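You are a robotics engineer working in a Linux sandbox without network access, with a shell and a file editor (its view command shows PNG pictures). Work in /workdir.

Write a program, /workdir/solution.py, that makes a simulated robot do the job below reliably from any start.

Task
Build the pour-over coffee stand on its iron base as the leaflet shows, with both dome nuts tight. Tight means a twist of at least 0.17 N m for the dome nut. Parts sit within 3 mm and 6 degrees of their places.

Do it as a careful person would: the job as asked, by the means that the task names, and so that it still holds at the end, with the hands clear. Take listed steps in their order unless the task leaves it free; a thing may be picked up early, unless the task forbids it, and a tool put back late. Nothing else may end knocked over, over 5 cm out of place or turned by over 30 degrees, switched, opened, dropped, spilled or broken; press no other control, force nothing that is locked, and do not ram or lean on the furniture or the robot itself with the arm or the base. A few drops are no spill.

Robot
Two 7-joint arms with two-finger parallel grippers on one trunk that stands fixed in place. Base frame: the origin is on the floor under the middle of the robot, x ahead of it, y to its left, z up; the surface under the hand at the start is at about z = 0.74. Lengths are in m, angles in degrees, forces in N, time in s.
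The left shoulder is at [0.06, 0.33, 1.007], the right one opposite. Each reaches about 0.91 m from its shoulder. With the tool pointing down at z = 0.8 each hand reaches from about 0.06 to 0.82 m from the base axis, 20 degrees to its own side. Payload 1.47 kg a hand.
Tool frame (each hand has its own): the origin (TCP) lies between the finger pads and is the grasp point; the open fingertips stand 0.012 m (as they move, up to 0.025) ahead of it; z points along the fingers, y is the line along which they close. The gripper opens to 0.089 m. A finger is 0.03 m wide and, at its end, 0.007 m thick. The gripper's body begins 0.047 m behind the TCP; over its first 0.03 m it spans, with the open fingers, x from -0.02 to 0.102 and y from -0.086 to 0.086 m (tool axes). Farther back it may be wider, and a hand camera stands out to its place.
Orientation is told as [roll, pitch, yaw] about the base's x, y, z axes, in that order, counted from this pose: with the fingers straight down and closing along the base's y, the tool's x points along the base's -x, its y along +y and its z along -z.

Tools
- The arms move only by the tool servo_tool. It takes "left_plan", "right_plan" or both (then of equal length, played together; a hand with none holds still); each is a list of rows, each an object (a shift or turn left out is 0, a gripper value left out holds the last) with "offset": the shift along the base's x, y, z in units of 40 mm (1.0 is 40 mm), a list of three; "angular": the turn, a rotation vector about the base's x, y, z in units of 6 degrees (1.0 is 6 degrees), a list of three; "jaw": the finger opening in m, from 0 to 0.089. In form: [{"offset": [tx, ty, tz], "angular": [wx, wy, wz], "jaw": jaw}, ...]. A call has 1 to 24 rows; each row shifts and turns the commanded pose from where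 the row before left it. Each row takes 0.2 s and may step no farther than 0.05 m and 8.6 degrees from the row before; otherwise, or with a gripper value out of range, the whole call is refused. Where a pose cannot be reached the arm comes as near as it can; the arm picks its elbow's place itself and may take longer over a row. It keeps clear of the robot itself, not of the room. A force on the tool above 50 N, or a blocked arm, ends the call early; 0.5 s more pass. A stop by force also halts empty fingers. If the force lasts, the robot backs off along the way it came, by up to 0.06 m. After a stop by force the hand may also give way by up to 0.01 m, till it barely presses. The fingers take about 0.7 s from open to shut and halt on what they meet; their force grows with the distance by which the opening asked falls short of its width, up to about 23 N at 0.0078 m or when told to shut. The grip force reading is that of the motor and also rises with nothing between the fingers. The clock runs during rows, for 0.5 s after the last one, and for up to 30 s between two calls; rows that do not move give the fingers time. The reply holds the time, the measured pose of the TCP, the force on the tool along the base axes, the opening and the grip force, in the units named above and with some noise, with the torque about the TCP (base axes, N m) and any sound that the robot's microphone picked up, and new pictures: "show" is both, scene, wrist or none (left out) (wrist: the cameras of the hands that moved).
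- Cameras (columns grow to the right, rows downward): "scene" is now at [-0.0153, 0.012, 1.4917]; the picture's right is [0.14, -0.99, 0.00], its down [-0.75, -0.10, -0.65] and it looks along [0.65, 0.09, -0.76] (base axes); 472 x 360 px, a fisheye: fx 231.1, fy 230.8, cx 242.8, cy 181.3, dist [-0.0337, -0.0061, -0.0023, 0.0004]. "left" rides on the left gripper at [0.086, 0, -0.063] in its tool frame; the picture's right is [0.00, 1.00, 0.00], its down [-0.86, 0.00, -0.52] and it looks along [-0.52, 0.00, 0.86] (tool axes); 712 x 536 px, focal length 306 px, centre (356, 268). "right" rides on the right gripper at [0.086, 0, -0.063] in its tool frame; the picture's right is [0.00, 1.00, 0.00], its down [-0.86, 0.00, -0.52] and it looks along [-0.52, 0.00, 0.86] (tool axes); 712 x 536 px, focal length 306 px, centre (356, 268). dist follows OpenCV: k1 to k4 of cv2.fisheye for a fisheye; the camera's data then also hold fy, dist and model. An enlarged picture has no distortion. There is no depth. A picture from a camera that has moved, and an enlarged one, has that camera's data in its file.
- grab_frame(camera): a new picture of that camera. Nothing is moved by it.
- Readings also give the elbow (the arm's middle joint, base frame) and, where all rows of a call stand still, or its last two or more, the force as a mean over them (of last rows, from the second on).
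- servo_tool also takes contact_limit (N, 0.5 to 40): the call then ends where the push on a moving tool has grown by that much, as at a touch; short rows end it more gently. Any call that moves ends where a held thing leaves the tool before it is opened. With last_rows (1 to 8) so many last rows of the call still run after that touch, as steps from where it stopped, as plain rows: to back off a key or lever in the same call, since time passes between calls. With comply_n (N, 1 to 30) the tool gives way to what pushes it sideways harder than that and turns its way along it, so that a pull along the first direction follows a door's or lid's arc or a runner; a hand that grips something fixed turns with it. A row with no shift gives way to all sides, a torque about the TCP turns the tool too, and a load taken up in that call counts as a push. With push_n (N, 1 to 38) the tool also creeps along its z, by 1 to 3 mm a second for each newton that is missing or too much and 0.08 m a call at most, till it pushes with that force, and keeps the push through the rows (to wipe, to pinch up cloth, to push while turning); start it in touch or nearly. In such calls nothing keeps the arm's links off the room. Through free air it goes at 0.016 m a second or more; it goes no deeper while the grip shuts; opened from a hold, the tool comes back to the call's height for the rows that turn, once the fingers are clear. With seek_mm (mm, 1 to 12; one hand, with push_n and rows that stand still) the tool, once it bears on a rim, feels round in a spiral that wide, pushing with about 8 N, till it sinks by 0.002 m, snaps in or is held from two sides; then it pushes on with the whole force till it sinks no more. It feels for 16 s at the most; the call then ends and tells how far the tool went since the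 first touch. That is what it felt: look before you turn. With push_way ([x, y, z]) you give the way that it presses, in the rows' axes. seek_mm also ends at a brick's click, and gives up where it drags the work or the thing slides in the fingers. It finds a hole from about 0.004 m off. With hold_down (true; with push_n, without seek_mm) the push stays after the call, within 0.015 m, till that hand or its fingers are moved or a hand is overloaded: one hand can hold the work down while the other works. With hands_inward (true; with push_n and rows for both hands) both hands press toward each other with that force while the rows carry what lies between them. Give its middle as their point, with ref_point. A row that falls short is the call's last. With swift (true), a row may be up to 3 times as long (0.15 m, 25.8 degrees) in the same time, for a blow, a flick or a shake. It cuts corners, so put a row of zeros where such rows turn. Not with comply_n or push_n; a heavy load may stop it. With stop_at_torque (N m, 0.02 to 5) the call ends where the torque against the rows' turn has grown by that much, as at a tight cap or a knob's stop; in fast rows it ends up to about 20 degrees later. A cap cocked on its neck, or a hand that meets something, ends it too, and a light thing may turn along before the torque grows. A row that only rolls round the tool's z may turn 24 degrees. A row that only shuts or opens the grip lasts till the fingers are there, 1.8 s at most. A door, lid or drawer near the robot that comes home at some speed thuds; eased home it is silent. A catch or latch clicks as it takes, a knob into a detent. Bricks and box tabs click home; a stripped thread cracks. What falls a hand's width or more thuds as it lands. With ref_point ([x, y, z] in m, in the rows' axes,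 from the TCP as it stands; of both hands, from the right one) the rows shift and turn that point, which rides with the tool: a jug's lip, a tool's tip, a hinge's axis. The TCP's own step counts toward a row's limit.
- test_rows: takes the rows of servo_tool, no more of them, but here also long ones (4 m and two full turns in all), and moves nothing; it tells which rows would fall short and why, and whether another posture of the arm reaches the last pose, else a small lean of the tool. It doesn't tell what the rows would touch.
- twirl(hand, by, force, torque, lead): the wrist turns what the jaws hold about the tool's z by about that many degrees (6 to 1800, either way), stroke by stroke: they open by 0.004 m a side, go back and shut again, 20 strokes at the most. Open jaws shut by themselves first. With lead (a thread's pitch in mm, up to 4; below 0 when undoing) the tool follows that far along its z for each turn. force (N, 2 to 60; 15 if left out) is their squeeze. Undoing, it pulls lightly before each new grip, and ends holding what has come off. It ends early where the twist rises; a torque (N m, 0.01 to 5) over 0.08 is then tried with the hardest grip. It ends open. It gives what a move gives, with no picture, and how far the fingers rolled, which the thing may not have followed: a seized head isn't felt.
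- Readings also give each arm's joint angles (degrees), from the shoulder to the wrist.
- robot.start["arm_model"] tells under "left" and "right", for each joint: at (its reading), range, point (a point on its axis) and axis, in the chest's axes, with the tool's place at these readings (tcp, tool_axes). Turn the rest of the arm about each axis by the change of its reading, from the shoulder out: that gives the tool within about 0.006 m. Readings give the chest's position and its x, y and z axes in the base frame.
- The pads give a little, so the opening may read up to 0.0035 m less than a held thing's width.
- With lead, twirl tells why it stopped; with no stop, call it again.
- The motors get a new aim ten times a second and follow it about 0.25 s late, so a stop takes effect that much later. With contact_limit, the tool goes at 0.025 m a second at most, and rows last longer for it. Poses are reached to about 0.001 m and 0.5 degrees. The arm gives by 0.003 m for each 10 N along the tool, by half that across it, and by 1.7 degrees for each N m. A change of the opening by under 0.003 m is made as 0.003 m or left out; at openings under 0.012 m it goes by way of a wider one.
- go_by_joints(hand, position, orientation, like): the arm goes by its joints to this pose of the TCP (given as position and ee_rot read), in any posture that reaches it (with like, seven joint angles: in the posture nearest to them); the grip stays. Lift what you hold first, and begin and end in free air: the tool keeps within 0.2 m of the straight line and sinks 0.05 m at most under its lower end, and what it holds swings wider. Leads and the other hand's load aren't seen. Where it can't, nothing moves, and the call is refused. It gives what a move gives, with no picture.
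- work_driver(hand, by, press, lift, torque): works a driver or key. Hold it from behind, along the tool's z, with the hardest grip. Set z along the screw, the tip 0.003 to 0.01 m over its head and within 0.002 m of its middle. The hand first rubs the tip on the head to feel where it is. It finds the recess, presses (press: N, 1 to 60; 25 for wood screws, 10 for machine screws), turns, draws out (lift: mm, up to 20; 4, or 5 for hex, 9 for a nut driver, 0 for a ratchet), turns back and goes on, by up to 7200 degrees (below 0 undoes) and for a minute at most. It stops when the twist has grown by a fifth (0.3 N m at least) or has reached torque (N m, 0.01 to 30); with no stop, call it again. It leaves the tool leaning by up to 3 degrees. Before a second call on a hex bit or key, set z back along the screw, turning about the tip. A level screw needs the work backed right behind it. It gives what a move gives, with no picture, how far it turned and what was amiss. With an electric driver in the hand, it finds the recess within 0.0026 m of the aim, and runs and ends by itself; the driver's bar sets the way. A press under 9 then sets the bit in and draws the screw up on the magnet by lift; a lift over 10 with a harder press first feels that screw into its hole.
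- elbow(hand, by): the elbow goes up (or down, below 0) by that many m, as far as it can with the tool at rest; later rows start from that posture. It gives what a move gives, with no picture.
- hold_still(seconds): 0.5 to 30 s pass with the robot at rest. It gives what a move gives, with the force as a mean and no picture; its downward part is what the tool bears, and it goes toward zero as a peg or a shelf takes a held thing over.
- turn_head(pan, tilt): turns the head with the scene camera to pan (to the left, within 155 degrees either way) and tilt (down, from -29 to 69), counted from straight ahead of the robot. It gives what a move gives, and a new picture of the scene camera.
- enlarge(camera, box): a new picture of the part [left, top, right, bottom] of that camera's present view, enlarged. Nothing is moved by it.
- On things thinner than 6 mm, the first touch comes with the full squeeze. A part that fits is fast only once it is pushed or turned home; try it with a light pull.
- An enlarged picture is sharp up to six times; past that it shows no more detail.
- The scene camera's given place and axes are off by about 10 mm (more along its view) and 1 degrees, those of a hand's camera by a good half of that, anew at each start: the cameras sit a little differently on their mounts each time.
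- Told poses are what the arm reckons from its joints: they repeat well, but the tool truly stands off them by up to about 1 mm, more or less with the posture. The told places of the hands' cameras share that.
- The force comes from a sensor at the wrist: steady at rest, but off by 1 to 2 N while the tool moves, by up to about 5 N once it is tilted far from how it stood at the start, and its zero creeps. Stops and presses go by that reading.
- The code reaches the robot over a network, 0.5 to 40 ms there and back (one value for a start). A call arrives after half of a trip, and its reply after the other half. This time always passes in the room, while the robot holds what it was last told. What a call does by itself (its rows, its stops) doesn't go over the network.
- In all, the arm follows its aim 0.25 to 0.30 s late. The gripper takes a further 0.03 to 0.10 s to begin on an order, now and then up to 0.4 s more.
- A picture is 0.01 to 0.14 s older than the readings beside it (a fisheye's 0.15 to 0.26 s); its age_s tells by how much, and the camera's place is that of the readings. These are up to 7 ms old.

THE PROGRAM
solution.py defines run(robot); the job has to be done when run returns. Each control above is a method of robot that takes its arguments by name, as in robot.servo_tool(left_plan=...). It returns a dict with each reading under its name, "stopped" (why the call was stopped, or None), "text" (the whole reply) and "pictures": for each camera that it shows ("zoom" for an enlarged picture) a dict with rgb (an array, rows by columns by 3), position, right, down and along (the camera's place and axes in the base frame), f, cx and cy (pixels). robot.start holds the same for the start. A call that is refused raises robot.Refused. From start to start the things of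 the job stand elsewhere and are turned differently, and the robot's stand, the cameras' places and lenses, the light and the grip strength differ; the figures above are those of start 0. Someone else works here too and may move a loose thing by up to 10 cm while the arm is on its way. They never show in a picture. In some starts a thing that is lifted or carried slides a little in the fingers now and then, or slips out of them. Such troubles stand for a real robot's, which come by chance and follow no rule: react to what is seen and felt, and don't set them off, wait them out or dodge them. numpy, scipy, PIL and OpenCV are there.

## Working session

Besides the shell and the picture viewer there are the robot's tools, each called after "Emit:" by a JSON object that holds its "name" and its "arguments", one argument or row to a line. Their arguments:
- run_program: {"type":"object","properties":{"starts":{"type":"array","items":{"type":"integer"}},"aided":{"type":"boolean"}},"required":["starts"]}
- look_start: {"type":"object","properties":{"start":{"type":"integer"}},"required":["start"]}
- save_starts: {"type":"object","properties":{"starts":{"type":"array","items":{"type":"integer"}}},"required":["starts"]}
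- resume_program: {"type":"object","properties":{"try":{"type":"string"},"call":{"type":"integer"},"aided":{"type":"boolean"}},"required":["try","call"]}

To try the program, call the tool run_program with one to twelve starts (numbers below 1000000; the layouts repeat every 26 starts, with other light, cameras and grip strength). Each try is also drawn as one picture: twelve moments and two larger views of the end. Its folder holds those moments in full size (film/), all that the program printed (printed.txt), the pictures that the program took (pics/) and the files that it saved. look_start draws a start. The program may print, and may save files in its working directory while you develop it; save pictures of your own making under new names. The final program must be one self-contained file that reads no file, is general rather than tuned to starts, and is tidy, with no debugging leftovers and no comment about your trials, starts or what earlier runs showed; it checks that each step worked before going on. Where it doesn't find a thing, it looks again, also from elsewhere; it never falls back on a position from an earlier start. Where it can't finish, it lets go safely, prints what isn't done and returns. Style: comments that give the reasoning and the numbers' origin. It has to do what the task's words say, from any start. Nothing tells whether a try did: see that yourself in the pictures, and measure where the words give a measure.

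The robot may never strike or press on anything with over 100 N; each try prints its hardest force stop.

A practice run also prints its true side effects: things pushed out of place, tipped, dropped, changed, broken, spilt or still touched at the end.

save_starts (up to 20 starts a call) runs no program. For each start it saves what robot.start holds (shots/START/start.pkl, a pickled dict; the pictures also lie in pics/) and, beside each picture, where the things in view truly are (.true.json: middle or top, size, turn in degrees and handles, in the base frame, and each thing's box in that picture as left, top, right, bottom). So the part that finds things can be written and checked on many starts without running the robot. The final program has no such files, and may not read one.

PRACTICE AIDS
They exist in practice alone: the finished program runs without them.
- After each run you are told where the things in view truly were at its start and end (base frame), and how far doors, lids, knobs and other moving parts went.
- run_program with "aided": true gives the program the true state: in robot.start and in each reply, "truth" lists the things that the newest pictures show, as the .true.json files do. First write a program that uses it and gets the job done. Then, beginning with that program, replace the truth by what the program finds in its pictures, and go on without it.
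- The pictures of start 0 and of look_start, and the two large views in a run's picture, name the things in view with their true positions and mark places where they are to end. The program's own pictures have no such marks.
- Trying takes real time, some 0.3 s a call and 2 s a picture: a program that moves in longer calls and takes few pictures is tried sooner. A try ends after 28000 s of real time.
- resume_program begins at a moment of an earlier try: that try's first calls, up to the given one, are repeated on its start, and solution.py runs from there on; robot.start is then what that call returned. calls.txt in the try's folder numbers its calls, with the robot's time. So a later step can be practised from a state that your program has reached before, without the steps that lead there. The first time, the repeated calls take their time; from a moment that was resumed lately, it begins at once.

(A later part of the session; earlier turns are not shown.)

```bash
cd /workdir && cat src/a_head.py src/b_shapes.py
```

```text
"""Build the pour-over coffee stand: posts, beaker, bridge, dome nuts, dripper, filter.

The parts are found by fitting their outlines to the hand cameras' pictures. A held part is
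measured again in the hand, by the camera that also sees its seat, so that the errors of camera
and arm cancel and a part that slid in the fingers is still set down right.
Lengths are in m and angles in degrees. A pose is a 4 x 4 matrix in the base frame.
"""
import copy
import functools
import itertools
import math
import re
from collections import namedtuple

import cv2
import numpy as np
from scipy import ndimage
from scipy.optimize import least_squares
from scipy.spatial import ConvexHull
from scipy.spatial.transform import Rotation

MM = 0.001
UP = np.array([0.0, 0.0, 1.0])


class Trouble(Exception):
    """A step did not work out; the text says what was seen or felt."""


class Lost(Trouble):
    """A part was not found from any side, so trying again is of no use."""


# ---------------------------------------------------------------- poses

def shift(x=0.0, y=0.0, z=0.0):
    pose = np.eye(4)
    pose[:3, 3] = x, y, z
    return pose


def spin(x=0.0, y=0.0, z=0.0):
    """The turn by a rotation vector in degrees."""
    pose = np.eye(4)
    pose[:3, :3] = Rotation.from_rotvec([x, y, z], degrees=True).as_matrix()
    return pose


def apply(pose, points):
    return np.asarray(points) @ pose[:3, :3].T + pose[:3, 3]


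def inverse(pose):
    return np.linalg.inv(pose)


def turn_between(a, b):
    """The rotation vector (base axes, degrees) that takes pose a's axes to pose b's."""
    return Rotation.from_matrix(b[:3, :3] @ a[:3, :3].T).as_rotvec(degrees=True)


def heading(vector):
    return math.degrees(math.atan2(vector[1], vector[0]))


def lean(pose):
    """The angle between the pose's z and the vertical."""
    return math.degrees(math.acos(np.clip(pose[2, 2], -1, 1)))


def apart(a, b):
    """The distance between two poses, seen from above."""
    return float(np.linalg.norm(a[:2, 3] - b[:2, 3]))


def wrap(angle, period=360):
    return (angle + period / 2) % period - period / 2


# ---------------------------------------------------------------- the parts' shapes
# Sizes are in mm, measured on the parts from several calibrated views. A shape is a list of
# convex pieces; its origin lies in the middle of its underside, with z up.
# A cue weighs the relative steps of red, green and blue from outside to inside of an outline;
# relative steps do not depend on the light's brightness or the camera's colour cast.
BRASS = (1.0, 0.0, -1.0)     # more saturated than the wooden table
GOLD = (1.2, 0.0, -0.4)      # a bright brass rim against dark iron or shadow
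DARK = (-0.6, -0.3, 0.0)     # iron and black plastic
WALNUT = (0.0, -0.6, -0.3)   # short of green and blue beside wood, iron and brass alike
GREEN = (-1.5, 1.5, 0.0)     # glaze
GLASS = (-4.0, 3.0, 1.0)     # only a tint, hence the high gain
CORK = (1.0, -1.5, -0.5)     # the beaker's band: redder and darker than glass and table
GLARE = (0.0, 0.0, 0.5)      # flat brass that mirrors a lamp
LIGHT = (0.8, 0.0, 0.0)      # a pale floor or wall inside a dark rim

# A solid piece hides the outlines of its fellows. A mark is a line drawn on the part; with a
# window, it shows only where it is seen through that opening. Of two cues, either will do.
Piece = namedtuple('Piece', 'corners cues solid window')


def block(half_x, half_y, z0, z1, x=0.0, y=0.0):
    return MM * np.array(list(itertools.product(
        (x - half_x, x + half_x), (y - half_y, y + half_y), {z0, z1})))


def lathe(*profile):
    """The corners of a round body with these (radius, height) pairs."""
    a = np.linspace(0, 2 * np.pi, 48, endpoint=False)
    return MM * np.vstack([np.c_[r * np.cos(a), r * np.sin(a), np.full(len(a), z)]
                           for r, z in profile])


def rounded(corners, radius):
    """The body, grown all round by the radius."""
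    ways = np.array([way for way in itertools.product((-1, 0, 1), repeat=3) if any(way)])
    grown = np.vstack(corners[:, None] + MM * radius * ways / np.linalg.norm(ways, axis=1, keepdims=True))
    return grown[ConvexHull(grown).vertices]


def solid(corners, *cues):
    return Piece(corners, np.resize(cues, (2, 3)) if cues else None, True, None)


def mark(corners, *cues, sign=1, window=None):
    return Piece(corners, sign * np.resize(cues, (2, 3)), False, window)


SOCKET_X, SOCKET_TOP, PLATE_TOP = 76 * MM, 38 * MM, 14 * MM
POST_WOOD, POST_TOP = 112 * MM, 132 * MM
BRIDGE_THICK = 8 * MM

SHAPES = {
    'base': [solid(np.vstack([block(98, 50, 2, 12), block(96.5, 48.5, 0, 14)]), DARK)]
    + [piece for x in (-76, 76) for piece in (
        solid(block(11.35, 11.35, 14, 38, x)),
        mark(block(11.35, 11.35, 38, 38, x), GOLD),
        mark(block(8.35, 8.35, 38, 38, x), GOLD, sign=-1))]
    + [mark(lathe((33.6, 20)), GOLD), mark(lathe((31, 20)), GOLD, sign=-1)],
    'post': [solid(rounded(block(6.8, 6.8, 1.2, 110.8), 1.2), WALNUT, BRASS),
             solid(lathe((3, 112), (3, 129), (2, 132))),
             mark(lathe((3, 112), (3, 129), (2, 132)), BRASS)],
    'beaker': [solid(lathe((29, 0), (30, 2), (30, 92)), GLASS, LIGHT)]
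    + [mark(lathe((30.1, z)), CORK, np.negative(CORK)) for z in (56, 78)],
    'bridge': [solid(block(87.9, 10.9, 0.1, 7.9), BRASS, GLARE),
               solid(lathe((34, 0), (35, 1), (35, 7), (34, 8)), BRASS, GLARE)],
    'nut': [solid(lathe((12.2, 0), (12.2, 12.5)), BRASS),
            solid(lathe((10.2, 12.5), (9.4, 15.4), (7.2, 18.4), (3.9, 20.3), (0, 21)), BRASS)],
    # Both cones mirror the table, so their rims and floors are the lines to go by.
    'dripper': [solid(lathe((28.2, 16), (46, 65.4))), solid(lathe((33, 10.5), (33, 13.5))),
                solid(lathe((24.5, 0), (24.5, 10))),
                mark(lathe((45.8, 65.3)), GREEN), mark(lathe((42.5, 66.5)), LIGHT, sign=-1),
                mark(lathe((23.1, 16.2)), LIGHT, window=lathe((42, 66.5)))],
    'filter': [solid(lathe((21.5, 0), (45.8, 64.8))),
               mark(lathe((43, 58.3), (45.8, 64.8)), DARK, np.negative(GREEN)),
               mark(lathe((41, 58.6)), LIGHT, window=lathe((43, 64.8))),
               mark(lathe((20.5, 2.3)), LIGHT, window=lathe((42, 64.8)))],
    # These are only kept clear of. A neighbour's place and the leaflet begin at x = 0.
    'holder': [solid(block(57, 28, 0, 8)), solid(block(47, 17, 8, 32))],
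    'rest': [solid(block(66, 24, 0, 14))],
    'neighbour': [solid(block(200, 600, 0, 60, 225)), solid(block(200, 600, 0, 160, 360))],
    'leaflet': [solid(np.vstack([block(90, 800, 0, 0, 90), block(1, 800, 280, 280, 90)]))],
}

OPEN = 0.089


def tip_ahead(opening):
    """How far the fingertips stand ahead of the TCP: they swing on 55 mm links."""
    return math.sqrt(0.055 ** 2 - (opening / 2 - 0.009) ** 2) - 0.030


def finger_blocks(opening, sizes=((16, 7, 0, 16), (16, 13, 16, 42), (19, 24, 42, 55), (20, 41, 55, 85))):
    """Both fingers in the tool frame, from the tip to the knuckle.

    Each block has a half width, a thickness, and how far behind the tip it begins and ends.
    """
    half, tip = opening / 2 / MM, tip_ahead(opening) / MM
    return [block(width, thick / 2, tip - back, tip - front, y=side * (half + thick / 2))
            for side in (-1, 1) for width, thick, front, back in sizes]


def filled(bodies):
    """Points at most 12 mm apart all through the boxes round these bodies."""
    return np.vstack([list(itertools.product(*(np.linspace(a, b, int((b - a) / 0.012) + 2)
                                                for a, b in zip(body.min(0), body.max(0)))))
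                      for body in bodies])


@functools.lru_cache(None)
def hand_points(opening):
    """The hand in the tool frame, as measured with the other hand's camera."""
    tip = tip_ahead(opening) / MM
    return filled(finger_blocks(opening) + [
        block(11, 55 + 0.37 * opening / MM, tip - 90, tip - 55),            # knuckles
        block(26, 54, -85, -47), block(39, 54, -160, -85),                  # body
        block(13, 18, -121, -77, x=-43),                                    # cable box
        block(25, 9, -125, -85, x=55), block(21, 17, -100, -55, x=91),      # bracket and camera
        block(50, 50, -260, -160)])                                         # wrist


@functools.lru_cache(None)
def facets(kind):
    """For each solid piece of a shape: its box and the planes of its faces."""
    return [(piece.corners.min(0), piece.corners.max(0),
             np.unique(ConvexHull(piece.corners).equations.round(6), axis=0))
            for piece in SHAPES[kind] if piece.solid]
```

```bash
cd /workdir && cat src/c_vision.py
```

```text
# ---------------------------------------------------------------- seeing

def told_camera(picture):
    pose = shift(*picture['position'])
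    axes = np.column_stack([picture['right'], picture['down'], picture['along']])
    pose[:3, :3] = Rotation.from_matrix(axes).as_matrix()
    return pose


class View:
    """A picture with its camera; eye is the camera's pose in the tool frame."""

    def __init__(self, picture, tool, eye, opening):
        self.f, self.centre = picture['f'], np.array([picture['cx'], picture['cy']])
        self.rgb, self.tool, self.opening = picture['rgb'], tool, opening
        self.size = np.array(self.rgb.shape[1::-1])
        # The offset keeps the grain of near-black pixels from counting as large relative steps.
        self.colour = cv2.GaussianBlur(self.rgb.astype(np.float32) + 12, (0, 0), 0.7)
        self.mount(eye)

    def mount(self, eye):
        self.pose = self.tool @ eye
        self.free = np.ones(self.rgb.shape[:2], np.uint8)
        self.free[max(0, int(self.centre[1] + 0.66 * self.f)):] = 0  # the camera's own housing
        self.free = self.hiding([apply(self.tool, b) for b in finger_blocks(self.opening)]).free

    def local(self, points):
        return (points - self.pose[:3, 3]) @ self.pose[:3, :3]

    def project(self, points):
        p = self.local(points)
        return self.centre + self.f * p[..., :2] / np.maximum(p[..., 2:], 0.005)

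    def scale(self, points):
        """Pixels per metre at these points."""
        return self.f / np.maximum(self.local(points)[..., 2], 0.005)

    def hull(self, corners):
        """The corners on a convex piece's outline, in order, and their pixels."""
        uv = self.project(corners).astype(np.float32)
        order = cv2.convexHull(uv, returnPoints=False).ravel()
        return corners[order], uv[order]

    def hiding(self, bodies):
        """This view with these convex bodies, and 2 pixels round them, no longer counted as free."""
        view, hidden = copy.copy(self), np.zeros_like(self.free)
        for corners in bodies:
            if self.local(corners)[:, 2].max() > 0.02:
                cv2.fillConvexPoly(hidden, np.int32(self.hull(corners)[1]), 1)
        view.free = self.free & (1 - cv2.dilate(hidden, np.ones((5, 5), np.uint8)))
        return view


def sample(image, uv, border=cv2.BORDER_REPLICATE):
    """The image at a 2-D grid of pixel positions; a pixel's middle lies at +0.5."""
    return cv2.remap(image, np.float32(uv - 0.5), None, cv2.INTER_LINEAR, borderMode=border)


def is_free(mask, uv):
    return sample(mask, uv, cv2.BORDER_CONSTANT) > 0


def outside(polygon, points):
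    """How far 2-D points lie beyond the sides of a convex polygon; below 0 inside it."""
    out = (np.roll(polygon, -1, 0) - polygon)[:, ::-1] * [1, -1]
    out = out / (np.linalg.norm(out, axis=1, keepdims=True) + 1e-9)
    return (points @ out.T - (polygon * out).sum(1)).max(1)


Outline = namedtuple('Outline', 'points normals cues')


def outline(shape, pose, view, mask, spacing):
    """Points on the shape's visible outlines, with outward normals in the picture and cues."""
    hulls = [view.hull(apply(pose, piece.corners)) for piece in shape]
    found = []
    for piece, (corners, uv) in zip(shape, hulls):
        if piece.cues is None or len(uv) < 3 or view.local(corners)[:, 2].min() < 0.02:
            continue
        sides, edges = np.roll(corners, -1, 0) - corners, np.roll(uv, -1, 0) - uv
        lengths = np.linalg.norm(edges, axis=1) + 1e-9
        ends = np.cumsum(lengths)
        at = np.arange(0.5, ends[-1] / spacing) * spacing
        k = np.searchsorted(ends, at)
        points = corners[k] + sides[k] * (1 - (ends[k] - at) / lengths[k])[:, None]
        normals = edges[k, ::-1] * [1, -1] / lengths[k, None]
        if not len(points):
            continue
        pixels = view.project(points)
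        keep = is_free(mask, pixels[None])[0]
        for other, (_, rim) in zip(shape, hulls):
            if piece.solid and other.solid and other is not piece:
                keep &= outside(rim, pixels) > 1
        if piece.window is not None:
            keep &= outside(view.hull(apply(pose, piece.window))[1], pixels) < 0
        found.append((points[keep], normals[keep], np.tile(piece.cues, (keep.sum(), 1, 1))))
    found = found or [(np.zeros((0, 3)), np.zeros((0, 2)), np.zeros((0, 2, 3)))]
    return Outline(*map(np.vstack, zip(*found)))


EDGE = 0.08  # the least cue step that counts as an edge: above the grain and the wood's pattern


def clearest(changes, cues):
    """For each point's row of colour changes: the step in the better of the point's two cues."""
    return np.maximum(*(changes @ np.float32(cues[:, k, :, None]) for k in (0, 1)))[..., 0]


def nearest_edges(view, line, span):
    """For each outline point: how many pixels out along its normal the best edge lies."""
    steps = np.arange(-14, 15) / 12
    uv = view.project(line.points)[:, None] + line.normals[:, None] * (span[:, None] * steps)[..., None]
    colour = sample(view.colour, uv)
    change = (colour[:, :-4] - colour[:, 4:]) / colour.mean(1, keepdims=True)
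    strength = clearest(change, line.cues)
    # The step is taken over a third of the span; a short span sees only part of a soft edge.
    strength *= np.maximum(1, 6 / span)[:, None]
    peak = np.zeros(strength.shape, bool)
    peak[:, 1:-1] = (strength[:, 1:-1] >= strength[:, :-2]) & (strength[:, 1:-1] > strength[:, 2:])
    merit = np.sqrt(np.maximum(strength, 0)) * peak * (1 - 0.5 * steps[2:-2] ** 2)
    k, n = np.clip(merit.argmax(1), 1, 23), np.arange(len(span))
    before, best, after = strength[n, k - 1], strength[n, k], strength[n, k + 1]
    fraction = 0.5 * (after - before) / np.maximum(2 * best - before - after, 1e-6)
    return (k - 12 + np.clip(fraction, -1, 1)) / 12 * span, peak[n, k] & (best > EDGE)


Fit = namedtuple('Fit', 'pose support count')

# How far (mm) along and by how much (degrees) about x, y and z a fit may leave its first guess.
ON_TABLE = (20, 20, 1, 0.01, 0.01, 10)
UPRIGHT = (20, 20, 20, 0.01, 0.01, 10)
LOOSE = (20, 20, 20, 10, 10, 10)


def fit(shape, guess, views, freedom=ON_TABLE, spans=(3, 2, 1.2, 0.7, 0.5), frame=None):
    """Move the shape till its outlines lie on the pictures' edges.

    Each round looks for edges within a span (mm) of the outlines and solves for the pose by
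    reweighted least squares. The freedom counts in the frame, or else in the base's axes.
    support is the share of the visible points that end on an edge.
    """
    prior = np.diag(1 / (np.array(freedom) * np.repeat([MM, math.radians(1)], 3)) ** 2)
    frame = shift(*guess[:3, 3]) if frame is None else frame
    pose, riding, support, count = frame, inverse(frame) @ guess, 0.0, 0
    for span in spans:
        rows = []
        for view in views:
            spacing = np.clip(2 * MM * view.scale(guess[:3, 3]), 2.5, 6)
            line = outline(shape, pose @ riding, view, view.free, spacing)
            if not len(line.points):
                continue
            scale = view.scale(line.points)
            reach = np.maximum(span * MM * scale, 2.0)
            offset, seen = nearest_edges(view, line, reach)
            # The normal's direction in space: moving a point along it moves its pixel outward.
            p = view.local(line.points)
            way = np.c_[line.normals, -(line.normals * p[:, :2]).sum(1) / p[:, 2]] * scale[:, None]
            way = way @ view.pose[:3, :3].T @ pose[:3, :3]
            lever = np.cross(apply(inverse(pose), line.points), way)
            rows.append((np.c_[way, lever], offset, seen, reach, np.hypot(0.7, 0.2 * MM * scale)))
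        if not rows:
            return Fit(guess, 0.0, 0)
        slope, offset, seen, reach, noise = map(np.concatenate, zip(*rows))
        gone = inverse(frame) @ pose
        gone = np.r_[gone[:3, 3], Rotation.from_matrix(gone[:3, :3]).as_rotvec()]
        step = np.zeros(6)
        for width in (0.8, 0.5, 0.3, 0.2, 0.2):
            miss = (offset - slope @ step) / np.maximum(width * reach, noise)
            # Neighbouring points share their errors, so ten of them count as one.
            weight = seen / (1 + miss ** 2) ** 2 / noise ** 2 / 10
            step = np.linalg.solve(slope.T * weight @ slope + prior,
                                   slope.T * weight @ offset - prior @ gone)
        pose = pose @ shift(*step[:3]) @ spin(*np.degrees(step[3:]))
        support, count = np.mean(seen & (abs(offset - slope @ step) < 1.5 * noise)), len(seen)
    return Fit(pose @ riding, float(support), count)


def scan(shape, guesses, views, radius, step, axes=np.eye(3)[:2]):
    """Slide each guess over a grid along two axes; give (score, pose), the best guess first."""
    line = np.arange(-radius, radius + step / 2, step)
    grid = np.array(list(itertools.product(line, line))) @ axes
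    totals = np.zeros((len(guesses), 2, len(grid)))
    for view in views:
        gap = max(1.0, step * view.scale(guesses[0][:3, 3]))
        if gap > 40:
            continue
        image = np.log(cv2.GaussianBlur(view.colour, (0, 0), 0.4 * gap))
        everywhere = np.ones_like(view.free)
        for total, guess in zip(totals, guesses):
            points, normals, cues = outline(shape, guess, view, everywhere, 3 * gap)
            if len(points):
                uv = view.project(points[:, None] + grid)
                out = gap * normals[:, None]
                edge = clearest(sample(image, uv - out) - sample(image, uv + out), cues)
                free = is_free(view.free, uv)
                total += (np.clip(edge / (5 * EDGE), -1, 1) * free).sum(0), 0.8 * free.sum(0) + 0.2 * len(uv)
    scores = totals[:, 0] / (totals[:, 1] + 1e-9)
    best = [(s.max(), shift(*grid[s.argmax()]) @ guess) for s, guess in zip(scores, guesses)]
    return sorted(best, key=lambda pair: -pair[0])


CELL = 3 * MM


def level_map(views, heights, area):
    """The area (x0, x1, y0, y1) from above: x, y and the log colour against the table's.

    The views are laid onto level planes at the given heights. They agree only about things that
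    really are at those heights, so their median drops what merely lines up in one picture.
    """
    x, y = np.meshgrid(np.arange(area[0], area[1], CELL), np.arange(area[2], area[3], CELL), indexing='ij')
    layers = []
    for view, z in itertools.product(views, heights):
        uv = view.project(np.dstack([x, y, np.full(x.shape, z)]))
        layer, free = np.log(sample(view.colour, uv)), is_free(view.free, uv)
        if free.any():
            layers.append(np.ma.array(layer - np.median(layer[free], axis=0), mask=np.dstack([~free] * 3)))
    colour = np.ma.median(np.ma.stack(layers), axis=0).filled(0) if layers else np.zeros(x.shape + (3,))
    return x, y, colour


def blobs(views, cue, heights, size, area):
    """Places in the area where a patch of this size stands out in the cue, the clearest first."""
    x, y, colour = level_map(views, heights, area)
    contrast = (ndimage.gaussian_filter(colour @ cue, 0.25 * size / CELL, mode='constant')
                - ndimage.gaussian_filter(colour @ cue, 0.8 * size / CELL, mode='constant'))
    peaks = np.flatnonzero(contrast == ndimage.maximum_filter(contrast, int(size / CELL) | 1))
    peaks = peaks[np.argsort(-contrast.flat[peaks])]
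    return list(zip(x.flat[peaks], y.flat[peaks]))


def calibrate(views):
    """The camera's true place on its mount, from views of the same things from several sides.

    Two rays to one feature meet only if the mount is right. Returns the correction, or None if
    too few features agree.
    """
    sift, features = cv2.SIFT_create(2000, contrastThreshold=0.015), []
    for view in views:
        keys, words = sift.detectAndCompute(cv2.cvtColor(view.rgb, cv2.COLOR_RGB2GRAY), view.free)
        if len(keys) > 10:
            # OpenCV's SIFT reports positions a quarter pixel short of this picture convention.
            uv = (np.array([key.pt for key in keys]) + 0.25 - view.centre) / view.f
            rays = np.c_[uv, np.ones(len(uv))]
            features.append((view.pose, rays / np.linalg.norm(rays, axis=1, keepdims=True),
                             np.sqrt(words / words.sum(1, keepdims=True))))
    pairs = [(told_a, rays_a[best.queryIdx], told_b, rays_b[best.trainIdx])
             for (told_a, rays_a, words_a), (told_b, rays_b, words_b) in itertools.combinations(features, 2)
             for best, second in cv2.BFMatcher().knnMatch(words_a, words_b, k=2)
             if best.distance < 0.75 * second.distance]
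    if len(pairs) < 100:
        return None
    told_a, rays_a, told_b, rays_b = map(np.array, zip(*pairs))

    def mount(x):
        return shift(*x[:3] * MM) @ spin(*x[3:])

    def meet(x):
        """By how many pixels the rays of each pair miss, and how far away they pass."""
        a, b = told_a @ mount(x), told_b @ mount(x)
        u, v = np.einsum('nij,nj->ni', a[:, :3, :3], rays_a), np.einsum('nij,nj->ni', b[:, :3, :3], rays_b)
        base, across = b[:, :3, 3] - a[:, :3, 3], np.cross(u, v)
        sine = np.linalg.norm(across, axis=1) + 1e-9
        far = np.array([(np.cross(base, ray) * across).sum(1) / sine ** 2 for ray in (v, u)])
        return (base * across).sum(1) / sine / np.hypot(*far) * views[0].f, far

    x = np.zeros(6)
    for gate, soft in ((15, 3), (4, 0.5), (1.5, 0.3)):
        miss, far = meet(x)
        keep = (abs(miss) < gate) & (far.min(0) > 0.1) & (far.max(0) < 0.8)
        if keep.sum() < 80:
            return None
        x = least_squares(lambda x: meet(x)[0][keep], x, loss='cauchy', f_scale=soft).x
    return mount(x)
```

```bash
cd /workdir && cat src/d_arm.py src/e_find.py
```

```text
# ---------------------------------------------------------------- moving

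FINGERS_DOWN = spin(x=180)  # with the camera on the far side, the wrist is mid-way in its range


def hand(x, y, z, yaw=0.0, tilt=0.0, roll=0.0):
    """A tool pose. The camera stands off toward yaw; tilt swings the fingers that way too."""
    return shift(x, y, z) @ spin(z=yaw) @ spin(y=-tilt) @ spin(x=roll) @ FINGERS_DOWN


class Arm:
    """One arm with its gripper and camera."""

    def __init__(self, robot, side):
        self.robot, self.side = robot, side
        self.sign = 1 if side == 'left' else -1
        self.shoulder = np.array([0.06, 0.33 * self.sign, 1.007])
        self.table = 0.74  # the table's height as this arm reckons it; refined in the survey
        self.read(robot.start)
        # Rows count from the last commanded pose, which the arm misses by up to 0.7 mm.
        self.aim = self.pose
        self.eye = self.told_eye = inverse(self.pose) @ told_camera(robot.start['pictures'][side])
        self.last = None

    def read(self, reply):
        self.reply = reply
        self.pose = shift(*reply[f'{self.side}_position'])
        turn = Rotation.from_euler('xyz', reply[f'{self.side}_ee_rot'], degrees=True)
        self.pose[:3, :3] = turn.as_matrix() @ np.diag([-1, 1, -1])
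        self.opening = reply[f'{self.side}_grip_width']
        self.force = np.array(reply[f'{self.side}_ft_force'])

    def spare_reach(self, pose):
        """By how much the wrist is nearer than a stretched arm and farther than a folded one.

        From the arm model: the links span 0.649 m at most, and the wrist's middle lies 0.247 m
        behind the TCP and 0.076 m off the tool's axis, on the side toward the shoulder.
        """
        way = apply(inverse(pose), self.shoulder) + [0, 0, 0.247]
        span = math.hypot(math.hypot(way[0], way[1]) - 0.076, way[2])
        return min(0.649 - span, span - 0.17)

    def leaned(self, pose, spare=4 * MM):
        """The pose, leaned outward just as far as a stretched arm calls for."""
        outward = spin(z=self.bearing(pose))[:3, 1]
        for angle in np.arange(0, 30, 0.5):
            leaning = spin(*-angle * outward) @ pose
            leaning[:3, 3] = pose[:3, 3]
            if self.spare_reach(leaning) >= spare:
                return leaning
        return pose

    def bearing(self, pose):
        return heading(pose[:3, 3] - self.shoulder)

    def line(self, goal, count, start=None):
        """Poses from start to goal, turning the way round that spares the wrist's range."""
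        start = self.aim if start is None else start
        yaw = wrap(heading(goal[:3, 0]) - heading(start[:3, 0]))
        if abs(yaw) > 45:
            now = self.sign * self.reply[f'{self.side}_joint angles'][6]
            then = now + yaw - self.bearing(goal) + self.bearing(start)
            yaw += wrap(then) - then
        rest, poses = turn_between(start, spin(z=-yaw) @ goal), []
        for t in np.arange(1, count + 1) / count:
            pose = spin(z=yaw * t) @ spin(*rest * t) @ start
            pose[:3, 3] = (1 - t) * start[:3, 3] + t * goal[:3, 3]
            poses.append(pose)
        return poses

    def swing(self, pose):
        """Go by the joints, high above the table, to the posture with the elbow on top.

        Left to itself the elbow wanders from move to move, till a joint is at its end.
        """
        bearing = self.bearing(pose)
        like = [-self.sign * bearing, 20, 0, 90, 0, 60, self.sign * wrap(heading(pose[:3, 0]) - bearing)]
        turn = Rotation.from_matrix(pose[:3, :3] @ np.diag([-1, 1, -1])).as_euler('xyz', degrees=True)
        try:
            self.read(self.robot.go_by_joints(hand=self.side, position=pose[:3, 3].tolist(),
                                              orientation=turn.tolist(), like=like))
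            self.aim = pose if np.linalg.norm((pose - self.pose)[:3, 3]) < 2 * MM else self.pose
        except self.robot.Refused:
            self.go(*map(self.leaned, self.line(pose, 12)))

    def servo(self, rows, **options):
        """Play rows, 24 to a call. Returns why a call was stopped, or None."""
        for first in range(0, len(rows), 24):
            self.read(self.robot.servo_tool(**{f'{self.side}_plan': rows[first:first + 24]}, **options))
            stopped = self.reply['stopped']
            if stopped or 'out of reach' in self.reply['text']:
                self.aim = self.pose  # the robot now counts from where the tool got
            if stopped and 'left the tool' in stopped:
                raise Trouble(f'a part slipped out of the {self.side} hand')
            if stopped:
                return stopped
        return None

    def follow(self, poses, step=0.03, rest=2, jaw=None, **options):
        """Go through the poses in rows of at most step (m) and 8 degrees, then let the arm settle."""
        rows = []
        for pose in poses:
            way, turn = pose[:3, 3] - self.aim[:3, 3], turn_between(self.aim, pose)
            count = max(1, math.ceil(np.linalg.norm(way) / step - 1e-6), math.ceil(np.linalg.norm(turn) / 8))
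            rows += [{'offset': (way / count / 0.04).tolist(), 'angular': (turn / count / 6).tolist()}] * count
            self.aim = pose
        rows += [{'offset': [0, 0, 0]}] * rest
        if jaw is not None:
            rows[0] = {**rows[0], 'jaw': jaw}
        return self.servo(rows, **options)

    def go(self, *poses, rest=2, **options):
        """A move through free air, which has to arrive."""
        for _ in range(2):
            stopped = self.follow(poses, rest=rest, **options)
            short = np.linalg.norm(self.pose[:3, 3] - poses[-1][:3, 3])
            if stopped:
                raise Trouble(f'the {self.side} arm was {stopped}')
            # The arm sags by up to 2.5 mm, and without rows of rest it is still on its way.
            if short < (3 if rest else 6) * MM and apart(self.aim, poses[-1]) < MM:
                return
            self.aim, poses = self.pose, poses[-1:]
        if short > 3 * MM:
            raise Trouble(f'the {self.side} arm ended {short / MM:.0f} mm from its aim')

    def rise(self, height, **options):
        self.go(shift(z=height) @ self.aim, **options)

    def feel(self, goal, step, limit=5):
        """Go to the goal, but stop at a touch. Returns whether there was one.

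        The motors follow 0.25 s late, so the hand runs on for about one step after a touch.
        """
        start = self.aim
        stopped = self.follow([goal], step, rest=1, contact_limit=limit)
        if stopped and "row's line" in stopped:
            # The rows now count from the point on their line that the tool got to.
            way = (goal - start)[:3, 3]
            share = (self.pose - start)[:3, 3] @ way / (way @ way)
            self.aim = spin(*share * turn_between(start, goal)) @ start
            self.aim[:3, 3] = start[:3, 3] + share * way
        return bool(stopped)

    def twirl(self, **options):
        """Turn the held nut. Returns why that ended, or None."""
        self.read(self.robot.twirl(hand=self.side, **options))
        self.aim = self.pose
        return self.reply['stopped']

    def settle(self):
        self.servo([{'offset': [0, 0, 0]}])

    def set_jaw(self, opening):
        self.servo([{'jaw': opening}, {'offset': [0, 0, 0]}])

    def look(self, at=None):
        """A picture of the hand's camera; given points, an enlargement of them in the last one."""
        if at is None:
            picture = self.robot.grab_frame(camera=self.side)['pictures'][self.side]
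        else:
            uv, size = self.last.project(at), self.last.size
            low, high = uv.min(0) - 8, uv.max(0) + 8
            half = size / 2 * np.clip(((high - low) / size).max(), 1 / 6, 1)
            middle = np.clip((low + high) / 2, half, size - half)
            box = np.r_[middle - half, middle + half].round().astype(int).tolist()
            picture = self.robot.enlarge(camera=self.side, box=box)['pictures']['zoom']
        # The picture's data tell the tool's turn more finely than a reply does. The position stays
        # the reply's: the two differ by up to 1 mm, and it is the reply's that the rows go by.
        tool = told_camera(picture) @ inverse(self.told_eye)
        tool[:3, 3] = self.pose[:3, 3]
        self.pose = tool
        view = View(picture, tool, self.eye, self.opening)
        self.last = view if at is None else self.last
        return view

# ---------------------------------------------------------------- finding the parts

class Thing:
    """A part and where it was last seen."""

    def __init__(self, kind, pose):
        self.kind, self.shape, self.pose = kind, SHAPES[kind], pose

    def bodies(self, pose=None):
        pose = self.pose if pose is None else pose
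        return [apply(pose, piece.corners) for piece in self.shape if piece.solid]

    def corners(self, pose=None):
        return np.vstack(self.bodies(pose))

    def gap(self, points, least=20 * MM):
        """The distance from the points to the part, if under least; below 0 inside it."""
        points = apply(inverse(self.pose), points)
        for low, high, planes in facets(self.kind):
            near = points[((points > low - least) & (points < high + least)).all(1)]
            least = (near @ planes[:, :3].T + planes[:, 3]).max(1).min(initial=least)
        return least

    def covers(self, place):
        """Whether the place (x, y) lies within the part's outline, seen from above."""
        return any(outside(cv2.convexHull(np.float32(body[:, :2]))[:, 0], np.array([place]))[0] < 5 * MM
                   for body in self.bodies())


# For each kind, in the order of the search: how many there are, the foot's height over the table
# where it is laid out, the cue, heights (mm) and size of the patch that gives it away, how far
# that patch may lie from its middle, the turn after which it looks the same, and the least
# support that a true sighting has.
Kind = namedtuple('Kind', 'count foot cue heights size slack period support')
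KINDS = {
    'base': Kind(1, 0, DARK, (14,), 170 * MM, 60 * MM, 180, 0.55),
    'dripper': Kind(1, 0, GREEN, (62,), 80 * MM, 24 * MM, 0, 0.5),
    'filter': Kind(1, 0, DARK, (60,), 80 * MM, 24 * MM, 0, 0.45),
    'bridge': Kind(1, 14 * MM, BRASS, (20,), 70 * MM, 50 * MM, 180, 0.5),
    'post': Kind(2, 8 * MM, WALNUT, (60, 85, 110), 22 * MM, 6 * MM, 90, 0.45),
    'beaker': Kind(1, 0, GLASS, (5, 30), 55 * MM, 36 * MM, 0, 0.45),
    'nut': Kind(2, 0, BRASS, (12,), 24 * MM, 10 * MM, 0, 0.6),
}
TABLE_AREA = (0.26, 0.88, -0.42, 0.48)  # as far as the hands reach


def sightings(kind, views, table, area, others):
    """Fits of upright things of this kind in the area, apart from the others; the surest first."""
    facts, shape, found = KINDS[kind], SHAPES[kind], []
    yaws = np.arange(0, facts.period, 15 if kind == 'post' else 6) if facts.period else [0]
    seeds = blobs(views, facts.cue, table + MM * np.array(facts.heights), facts.size, area)
    seeds = [seed for seed in seeds if not any(other.covers(seed) for other in others)]
    for x, y in seeds[:4 if facts.period == 180 else 8]:
        guesses = [shift(x, y, table + facts.foot) @ spin(z=yaw) for yaw in yaws]
        near = [view for view in views if is_free(view.free, view.project(guesses[0][None, None, :3, 3]))]
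        near = sorted(near, key=lambda view: apart(view.pose, guesses[0]))[:5]
        if near:
            _, pose = scan(shape, guesses, near, facts.slack, max(2 * MM, facts.slack / 14))[0]
            found.append(fit(shape, pose, near, spans=(4, 3, 2, 1.2, 0.7, 0.5)))
    distinct, taken = [], list(others)
    for seen in sorted(found, key=lambda seen: -seen.support):
        if seen.count > 25 and not any(other.covers(seen.pose[:2, 3]) for other in taken):
            distinct.append(seen)
            taken.append(Thing(kind, seen.pose))
    return distinct


def own_area(views, table, base):
    """This job's part of the table: from the base out to the tape, the table's edge and the leaflet.

    Parts of other jobs lie beyond them, and one of these looks just like a dome nut.
    """
    x, y, colour = level_map(views, [table], TABLE_AREA)
    foreign, (base_x, base_y) = abs(colour @ BRASS) > 0.15, base.pose[:2, 3]
    sides = y[0, foreign.mean(0) > 0.75]
    backs = x[foreign[:, abs(y[0] - base_y) < 0.1].mean(1) > 0.6, 0]
    return (TABLE_AREA[0], min(backs[backs > base_x + 0.1], default=TABLE_AREA[1]),
            max(sides[sides < base_y - 0.1], default=TABLE_AREA[2]),
            min(sides[sides > base_y + 0.1], default=TABLE_AREA[3]))


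# Where the left hand looks from (x, y, z, yaw, tilt); the right one mirrors it. The turns about
# two axes make the camera's place on the hand measurable, and together the views cover the table.
SURVEY = ((0.52, 0.08, 1.00, -180, 0), (0.62, 0.22, 0.98, -165, 0), (0.62, 0.06, 0.98, -90, 0),
          (0.62, 0.16, 0.98, 0, 0), (0.73, 0.02, 0.98, 0, 35), (0.72, 0.22, 0.98, 0, 35),
          (0.52, 0.14, 1.02, 0, 25))
PARK = (0.32, 0.62, 1.05, 45, 0)  # beyond the other hand's reach
# If something is not found, the hands look again from places that are shifted by this much.
NUDGES = ((0, 0, 0), (-0.07, 0.06, 0.04), (-0.12, -0.04, 0.02))


def station(arm, place, nudge=NUDGES[0]):
    x, y, z = np.add(place[:3], nudge)
    return hand(x, arm.sign * y, z, arm.sign * place[3], place[4])


def refine_mount(arm, views):
    """Shift the camera's place so that the finger pads appear where they are."""
    shape = [solid(corners, DARK) for corners in finger_blocks(arm.opening, ((14.3, 1.5, 1.2, 38),))]
    shape += [solid(corners) for corners in finger_blocks(arm.opening + 3 * MM, ((18, 30, -1, 90),))]
    offsets = []
    for view in views:
        bare = copy.copy(view)
        bare.free = np.ones_like(view.free)
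        seen = fit(shape, view.tool, [bare], (2, 2, 2, 0.01, 0.01, 0.01), spans=(2, 1.2, 0.8))
        if seen.support > 0.5:
            offsets.append(view.pose[:3, :3].T @ (view.tool - seen.pose)[:3, 3])
    if len(offsets) >= 3:
        arm.eye = arm.eye @ shift(*np.median(offsets, axis=0))


def survey(arm, nudge):
    """Look the table over, and calibrate the hand's camera from the pictures."""
    views = []
    for place in SURVEY:
        arm.swing(station(arm, place, nudge))
        arm.settle()
        views.append(arm.look())
    arm.swing(station(arm, PARK))
    correction = calibrate(views)
    if correction is None:
        raise Trouble(f'the {arm.side} camera shows too little to be calibrated')
    arm.eye = arm.eye @ correction
    for view in views:
        view.mount(arm.eye)
    refine_mount(arm, views)
    for view in views:
        view.mount(arm.eye)
    return views
```

```bash
cd /workdir && cat src/f_plan.py src/z_dev.py; cat tmp/exp5.py tmp/quick.py dbg.py
```

```text
# ---------------------------------------------------------------- choosing grips and ways

def pinch(radius, height, slope, depth):
    """Both ways to take a cone's wall: along the wall, with the tips this deep under the rim."""
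    rim = shift(0, radius, height) @ spin(x=-slope) @ shift(z=tip_ahead(0) - depth)
    return [rim @ hand(0, 0, 0, yaw) for yaw in (0, 180)]


def tips_at(height, width, yaw=0, tilt=0):
    """The tool pose that has the fingertips at this height (mm) when they shut on this width."""
    return hand(0, 0, height * MM, yaw, tilt) @ shift(z=-tip_ahead(width * MM))


# For each kind: the tool's possible poses in the part's frame, further ones that serve only to
# move it to a free spot, the opening to come with, the least and greatest opening read when it
# is held, and the lift that takes it out of its place.
Grip = namedtuple('Grip', 'tools makeshifts opening widths lift')
GRIPS = {
    # Tilted by 35 degrees, the camera looks straight down past the post into the socket.
    'post': Grip([hand(0, 0, 100 * MM, tilt=35)], [], 40 * MM, (12 * MM, 18 * MM), 40 * MM),
    # The tilt keeps the knuckles behind the posts, between which the beaker goes.
    'beaker': Grip([hand(0, 0, 75 * MM, tilt=tilt) for tilt in (35, 45, 15)], [],
                   82 * MM, (55 * MM, 63 * MM), 30 * MM),
    # Across the ring, with the tips 4 mm under it.
    'bridge': Grip([tips_at(-4, 70, yaw, tilt) for yaw in (0, 20, -20) for tilt in (0, 12)], [],
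                   84 * MM, (65 * MM, 72 * MM), 30 * MM),
    # In line with the tool, to be twirled; the tips stay 2.5 mm over the table and the bridge.
    'nut': Grip([tips_at(2.5, 24)], [tips_at(6, 24, tilt=tilt) for tilt in (-15, 15)],
                40 * MM, (20 * MM, 26 * MM), 30 * MM),
    # Both cones are wider than the jaws. The filter ends only 13 mm above the dripper's rim.
    'dripper': Grip(pinch(43 * MM, 66 * MM, 20, 22 * MM), [], 28 * MM, (1.5 * MM, 9 * MM), 30 * MM),
    'filter': Grip(pinch(44.5 * MM, 64.8 * MM, 21, 9 * MM), [], 24 * MM, (1 * MM, 9 * MM), 30 * MM),
}
AMPLE = 10 * MM  # more room or reach than this makes a grip no better
BACK = shift(z=-25 * MM)  # the fingers come and go along their own line for this far


def clearance(poses, points, things):
    """How near points that ride with the tool come to the things, over these tool poses."""
    return min(thing.gap(apply(pose, points)) for pose in poses for thing in things)


def best_turn(arm, kind, tool, pose, things):
    """(merit, turn about the part's axis) for the best way to hold a part that stands at the pose.

    The merit is the tightest of the margins: to other things, of the reach, of the wrist's range.
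    """
    options = []
    for yaw in np.arange(0, 360, KINDS[kind].period or 15):
        low = pose @ spin(z=yaw) @ tool
        high = shift(z=GRIPS[kind].lift) @ low
        wrist = abs(wrap(heading(low[:3, 0]) - arm.bearing(low)))
        reach = min(arm.spare_reach(low), arm.spare_reach(high))
        merit = min(reach / 2, (135 - wrist) * 0.3 * MM, AMPLE)
        if merit > -AMPLE:
            merit = min(merit, clearance([low, low @ BACK, high], hand_points(GRIPS[kind].opening), things) - 2 * MM)
        options.append((merit - wrist * 0.01 * MM + min(reach, 0.1) / 100, yaw))
    return max(options)


Plan = namedtuple('Plan', 'merit arm tool pick_turn put_turn')


def holds(arms, kind, pose, things, seat=False):
    """For each arm and tool pose: the tool pose, with its merit and best turn at this pose."""
    tools = GRIPS[kind].tools + ([] if seat else GRIPS[kind].makeshifts)
    return {(arm, rank): (tool, *best_turn(arm, kind, tool, pose, things))
            for arm in arms for rank, tool in enumerate(tools)}


def best_plan(at_start, at_end):
    """The arm and grip that do best both where a part stands and where it is to go."""
    plans = []
    for (arm, rank), (tool, second, put_turn) in at_end.items():
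        _, first, pick_turn = at_start[arm, rank]
        merit = min(first, second) + (first + second) / 10 - rank * 0.5 * MM
        plans.append(Plan(merit, arm, tool, pick_turn, put_turn))
    return max(plans, key=lambda plan: plan.merit)


def free_spots(arms, near, area, table, things):
    """Poses on the bare table within reach of these arms, the roomiest and nearest first."""
    spots = []
    for x, y in itertools.product(np.arange(0.36, area[1], 0.03), np.arange(area[2], area[3], 0.03)):
        spot = shift(x, y, table)
        room = min(thing.gap(np.array([[x, y, table + 5 * MM], [x, y, table + 60 * MM]]), 0.09) for thing in things)
        reach = min(arm.spare_reach(spot @ hand(0, 0, 0.06)) for arm in arms)
        spots.append((min(room, reach + 0.06) - 0.05 * apart(spot, near), spot))
    return [spot for _, spot in sorted(spots, key=lambda pair: -pair[0])[:8]]


def way_across(arm, goal, points, things):
    """The level part of the way to the goal: as low as leaves 12 mm to everything in between."""
    for height in np.arange(max(arm.aim[2, 3], goal[2, 3]), 1.2, 0.01):
        start, end = (shift(z=height - pose[2, 3]) @ pose for pose in (arm.aim, goal))
        count = 2 + int(apart(start, end) / 0.02 + np.linalg.norm(turn_between(start, end)) / 15)
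        poses = [arm.leaned(pose) for pose in [start] + arm.line(end, count, start)]
        if clearance(poses, points, things) > 12 * MM:
            return poses
    raise Trouble('there is no free way')

# ================= DEV TAIL (not part of the program) =================
import sys,pickle,traceback,time as _time
_log=None; _n=[0]; _shots=[]; _truth={}
def D(*a): print(*a,file=_log); _log.flush()
def _fmt(T): return '(%.1f %.1f %.1f) yaw %.1f lean %.1f'%(*(T[:3,3]*1e3),heading(T[:3,0]),lean(T))
_fit=fit
def fit(shape,guess,views,*a,**k):
    r=_fit(shape,guess,views,*a,**k)
    who=sys._getframe(1).f_code.co_name
    if who not in('sightings','refine_mount','<listcomp>') and _log:
        name=next((n for n,s in SHAPES.items() if s is shape),'?'); _n[0]+=1
        D('  fit#%d %s/%s %s v%s sup %.2f n %d moved %s'%(_n[0],sys._getframe(2).f_code.co_name,who,name,[getattr(v,'id',-1) for v in views],r.support,r.count,np.round((r.pose-guess)[:3,3]*1e3,1)),_fmt(r.pose))
        _fits.append((_n[0],name,shape if name=='?' else None,guess,[getattr(v,'id',-1) for v in views],a,dict(k,free=[np.packbits(v.free) for v in views] if len(views)<4 else None),r.pose))
    return r
_fits=[]
_look=Arm.look
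def _lk(self,*a,**k):
    v=_look(self,*a,**k); v.id=len(_shots); _shots.append(dict(side=self.side,png=cv2.imencode('.jpg',v.rgb[...,::-1],[cv2.IMWRITE_JPEG_QUALITY,97,cv2.IMWRITE_JPEG_SAMPLING_FACTOR,cv2.IMWRITE_JPEG_SAMPLING_FACTOR_444])[1],pose=v.pose,f=v.f,centre=v.centre,tool=v.tool,opening=v.opening)); return v
_mount=View.mount
def _mt(self,eye):
    _mount(self,eye)
    if hasattr(self,'id'): _shots[self.id]['pose']=self.pose
View.mount=_mt
Arm.look=_lk
class _Spy:
    def __init__(s,r): s.r=r; s.start=r.start; s.Refused=r.Refused; s.n=0
    def __getattr__(s,name):
        def f(**k):
            r=getattr(s.r,name)(**k); s.n+=1
            s.truth=r.get('truth') or []
            if name in('grab_frame','enlarge'): return r
            side='left' if 'left_plan' in k or k.get('hand')=='left' else 'right'
            opt={a:b for a,b in k.items() if not a.endswith('_plan') and a not in('position','orientation','like','hand')}
            if side+'_position' in r:
                known=('time:','left_','right_','chest','head pan','left joints allow','right joints allow')
                extra=[l for l in r['text'].split('\n') if not l.startswith(known)]
                fr=sys._getframe(1); names=[]
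                while fr and len(names)<3:
                    if fr.f_code.co_name not in('servo','follow','go'): names.append(fr.f_code.co_name)
                    fr=fr.f_back
                D('%d t%.0f %s %s %s'%(s.n,r['time'],side[0].upper(),'<'.join(names[:2]),opt or ''),np.round(np.array(r[side+'_position'])*1e3,1).tolist(),'F',r[side+'_ft_force'],'T',r[side+'_ft_torque'],'jaw %.1f/%.0f'%(r[side+'_grip_width']*1e3,r[side+'_grip_force']),'q',[int(q) for q in r[side+'_joint angles']],'STOP '+str(r['stopped']).replace('the force on the tool changed by as much as was asked; the commanded pose now lies on the row\'s line, as far along as the tool got','TOUCH') if r['stopped'] else '',[e for e in extra if e!=r['stopped']] or '')
            else: D(s.n,name,r['text'])
            return r
        return f
def _save():
    out=_shots
    pickle.dump(dict(states=_states,views=out,fits=[(n,name,None if sh is None else [tuple(p) for p in sh],g,ids,a,k,T) for n,name,sh,g,ids,a,k,T in _fits]),open('data.pkl','wb'))
_states=[]; _spy=[None]; _fp=Job.fit_part
def _dump(job):
    th=job.parts+job.fixtures
    return dict(call=_spy[0].n,things=[(t.kind,t.pose.tolist()) for t in th],np=len(job.parts),stand=[th.index(t) for t in job.stand],area=[float(a) for a in job.area],arm=job.arms.index(job.arm),
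      arms=[dict(told_eye=a.told_eye.tolist(),table=float(a.table),eye=a.eye.tolist(),aim=a.aim.tolist()) for a in job.arms])
def _fit_part(self,seat):
    if _skip: return _skip.pop(0)
    _states.append(_dump(self)); D('STEP',len(self.stand),seat.kind,'call',_spy[0].n,'real %.0f'%(_time.time()-_t0)); return _fp(self,seat)
Job.fit_part=_fit_part; _skip=[]; _t0=_time.time()
def _restore(robot,st):
    P=robot.start.setdefault('pictures',{})
    for s_ in('left','right'): P.setdefault(s_,dict(position=[0,0,0],right=[1,0,0],down=[0,1,0],along=[0,0,1]))
    job=Job(robot); th=[Thing(k,np.array(p)) for k,p in st['things']]
    job.parts,job.fixtures=th[:st['np']],th[st['np']:]; job.stand=[th[i] for i in st['stand']]; job.area=tuple(st['area']); job.arm=job.arms[st['arm']]
    for a,d in zip(job.arms,st['arms']): a.told_eye,a.table,a.eye,a.aim=np.array(d['told_eye']),d['table'],np.array(d['eye']),np.array(d['aim'])
    _skip[:]=job.stand[1:]; _spy[0].n=st['call']; ff=job.far_first
    def far_first(seats):
        done=[t for t in job.stand if t.kind==seats[0].kind]
        return sorted(seats,key=lambda s:apart(s.pose(),done[0].pose)) if done else ff(seats)
    job.far_first=far_first
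    return job
_run=globals().get('run')
def run(robot):
    global _log
    _log=open('log.txt','w'); t=_time.time()
    _spy[0]=_Spy(robot)
    try: (globals().get('dev') or _run)(_spy[0])
    except Exception: D(traceback.format_exc()); print('CRASH',traceback.format_exc()[-200:])
    import resource; D('real',round(_time.time()-t),'cpu',round(_time.process_time()),'MB',resource.getrusage(0).ru_maxrss//1024); _save()
class _Drop(Exception): pass
_cnt=[None]; _servo=Arm.servo
def _sv(self,rows,**o):
    if _cnt[0] is not None:
        if _cnt[0]<len(rows):
            k=_cnt[0]; _cnt[0]=None; rows=[dict(r) for r in rows[:min(k+4,24)]]; rows[min(k,len(rows)-1)]['jaw']=min(0.089,self.opening+0.008)
            _servo(self,rows+[{'offset':[0,0,0]}]*4); self.aim=self.pose; raise _Drop()
        _cnt[0]-=len(rows)
    return _servo(self,rows,**o)
Arm.servo=_sv
def dev(robot):
    job=Job(robot); job.look_round(); base=job.stand[0]
    rng=np.random.default_rng(int(abs(base.pose[1,3])*1e6))
    for kind,z,x in [('filter',.138,0),('dripper',.122,0),('nut',.134,SOCKET_X),('nut',.134,-SOCKET_X),('bridge',.126,0),('beaker',.014,0),('post',.014,SOCKET_X),('post',.014,-SOCKET_X)]:
        try:
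            part=[p for p in job.loose() if p.kind==kind][0]
            at=holds(job.arms,kind,part.pose,job.others(part),seat=True); plan=best_plan(at,at)
            job.take(part,plan,False)
            goal=shift(z={'filter':.065,'beaker':.06}.get(kind,.035))@job.tool_for(base.pose@shift(x,0,z),plan)
            if job.arm.spare_reach(goal)<0.01: goal[1,3]=base.pose[1,3]+0.07*job.arm.sign
            _cnt[0]=n=int(rng.integers(0,14))
            try: job.travel(goal); job.arm.servo([{'offset':[0,0,0]}]*16)
            except (_Drop,Trouble) as e: D('DROP',kind,n,_fmt(job.arm.pose@job.grip),repr(e))
            _cnt[0]=None; job.held=None; job.parts.remove(part); arm=job.arm; ids=[]; _truth.clear(); tr={}
            arm.rise(0.03,rest=0); job.fly(station(arm,SURVEY[2])); arm.set_jaw(OPEN)
            for place in SURVEY[2:]:
                job.fly(station(arm,place)); arm.settle(); ids.append(arm.look().id)
                for t in _spy[0].truth: tr[t['name'],tuple(t['centre'])]=t
            D('RES',kind,arm.side,ids,[(t['centre'],t['foot_top_z'],t['yaw']) for t in tr.values() if t['name'].endswith(kind) and 'crank' not in t['name']])
            _states.append(dict(_dump(job),kind=kind,ids=ids,truth=list(tr.values())))
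        except Trouble as t:
            D('TROUBLE',kind,t); _cnt[0]=None; job.held=None; job.arm.set_jaw(0.05); job.arm.follow([job.arm.aim@BACK])
Job.screw = lambda self: self.arm.twirl(by=150, lead=1.0, torque=0.25)
import numpy as np,cv2,pickle,json,glob,sys
from PIL import Image
def lib(*parts):
    import types
    m=types.ModuleType('lib'); src=''.join(open(f).read() for f in sorted(glob.glob('/workdir/src/[a-y]_*.py')))
    open('/workdir/tmp/_lib.py','w').write(src); exec(compile(src,'/workdir/tmp/_lib.py','exec'),m.__dict__); return m
L=lib()
def overlay(view,items,cover=(),mask=True):
    im=view.rgb.copy()
    if mask:
        m=view.hiding(cover).free; e=cv2.morphologyEx(m,cv2.MORPH_GRADIENT,np.ones((2,2),np.uint8))>0; im[e]=(0,120,255)
    for shape,T in items:
        shape=L.SHAPES[shape] if isinstance(shape,str) else shape
        ln=L.outline(shape,T,view,view.hiding(cover).free,5)
        if not len(ln.points): continue
        sc=view.scale(ln.points); off,seen=L.nearest_edges(view,ln,np.maximum(0.0005*sc,2.))
        ok=seen&(abs(off)<1.5*np.hypot(0.7,0.0002*sc))
        for u,o in zip(view.project(ln.points),ok): cv2.circle(im,tuple(((u-0.5)*8).astype(int)),7,(0,255,0) if o else (255,0,255),-1,cv2.LINE_AA,3)
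    return im
def sheet(ims,out,cols=2,scale=1):
    ims=list(ims)
    while len(ims)%cols: ims.append(ims[0]*0)
    a=np.vstack([np.hstack(ims[i:i+cols]) for i in range(0,len(ims),cols)])
    if scale!=1: a=cv2.resize(a,None,fx=scale,fy=scale,interpolation=cv2.INTER_AREA)
    Image.fromarray(a).save(out)
def oldviews(run,start,hand):
    out=[]
    for p in pickle.load(open(f'runs/{run}_start{start}/shots.pkl','rb')):
        if p['hand']==hand:
            T=np.eye(4);T[:3,3],T[:3,:3]=p['pose']; out.append(L.View(p,None,T,p['jaw']))
    return out
NAMES={'iron stand base':'base','walnut post':'post','glass beaker':'beaker','brass bridge':'bridge','teal dripper':'dripper','mesh filter':'filter','dome nut':'nut'}
def truth(s):
    d={}
    for c in ('scene','left','right'):
        for t in json.load(open(f'/workdir/shots/{s%26}/pics/000_{c}.true.json'))['things']:
            if t['name'] in NAMES: d[(t['name'],tuple(t['centre']))]=(NAMES[t['name']],L.shift(*t['centre'][:2],t['foot_top_z'][0])@L.spin(z=t['yaw']))
    return list(d.values())
def fmt(T): return '(%.1f %.1f %.1f) yaw %.1f lean %.1f'%(*(T[:3,3]*1e3),L.heading(T[:3,0]),L.lean(T))
def load(run):
    d=pickle.load(open(glob.glob(f'/workdir/runs/{run}/data.pkl')[0],'rb')); V=[]
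    for i,s in enumerate(d['views']):
        T=s['tool']; pic=dict(f=s['f'],cx=s['centre'][0],cy=s['centre'][1],rgb=cv2.imdecode(s['png'],1)[...,::-1].copy())
        V.append(Lazy(pic,np.linalg.inv(T)@s['pose'],s,i))
    return Views(V),{f[0]:f for f in d['fits']}
class Lazy:
    def __init__(s,pic,M,d,i): s.a=(pic,M,d,i); s.v=None
    def get(s):
        if s.v is None:
            pic,M,d,i=s.a; s.v=L.View(pic,d['tool'],M,d['opening']); s.v.side=d['side']; s.v.id=i
        return s.v
class Views:
    def __init__(s,V): s.V=V
    def __len__(s): return len(s.V)
    def __getitem__(s,i): return [v.get() for v in s.V[i]] if isinstance(i,slice) else s.V[i].get()
def fitview(V,f,j):
    import copy
    v=copy.copy(V[f[4][j]]); fr=f[6].get('free')
    if fr is not None: v.free=np.unpackbits(fr[j])[:v.free.size].reshape(v.free.shape)
    return v
if __name__=='__main__':
    # dbg.py RUN scale cols items...   item: fN (fit N, all its views), fN:k (its k-th view) or vN (view)
    V,F=load(sys.argv[1]); ims=[]
    for it in sys.argv[4:]:
        if it[0]=='v': ims.append(V[int(it[1:])].rgb.copy()); cv2.putText(ims[-1],it,(5,20),0,0.7,(255,255,255),2)
        else:
            n,name,sh,g,ids,a,k,T=F[int(it[1:].split(':')[0])]
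            ks=[int(it.split(':')[1])] if ':' in it else range(min(3,len(ids)))
            for j in ks:
                v=fitview(V,F[n],j)
                ims.append(overlay(v,[(name if sh is None else [L.Piece(*p) for p in sh],T)])); cv2.putText(ims[-1],it+' v%d'%ids[j],(5,20),0,0.7,(255,255,255),2)
    sheet(ims,'/workdir/tmp/a.png',int(sys.argv[3]),float(sys.argv[2]))
```

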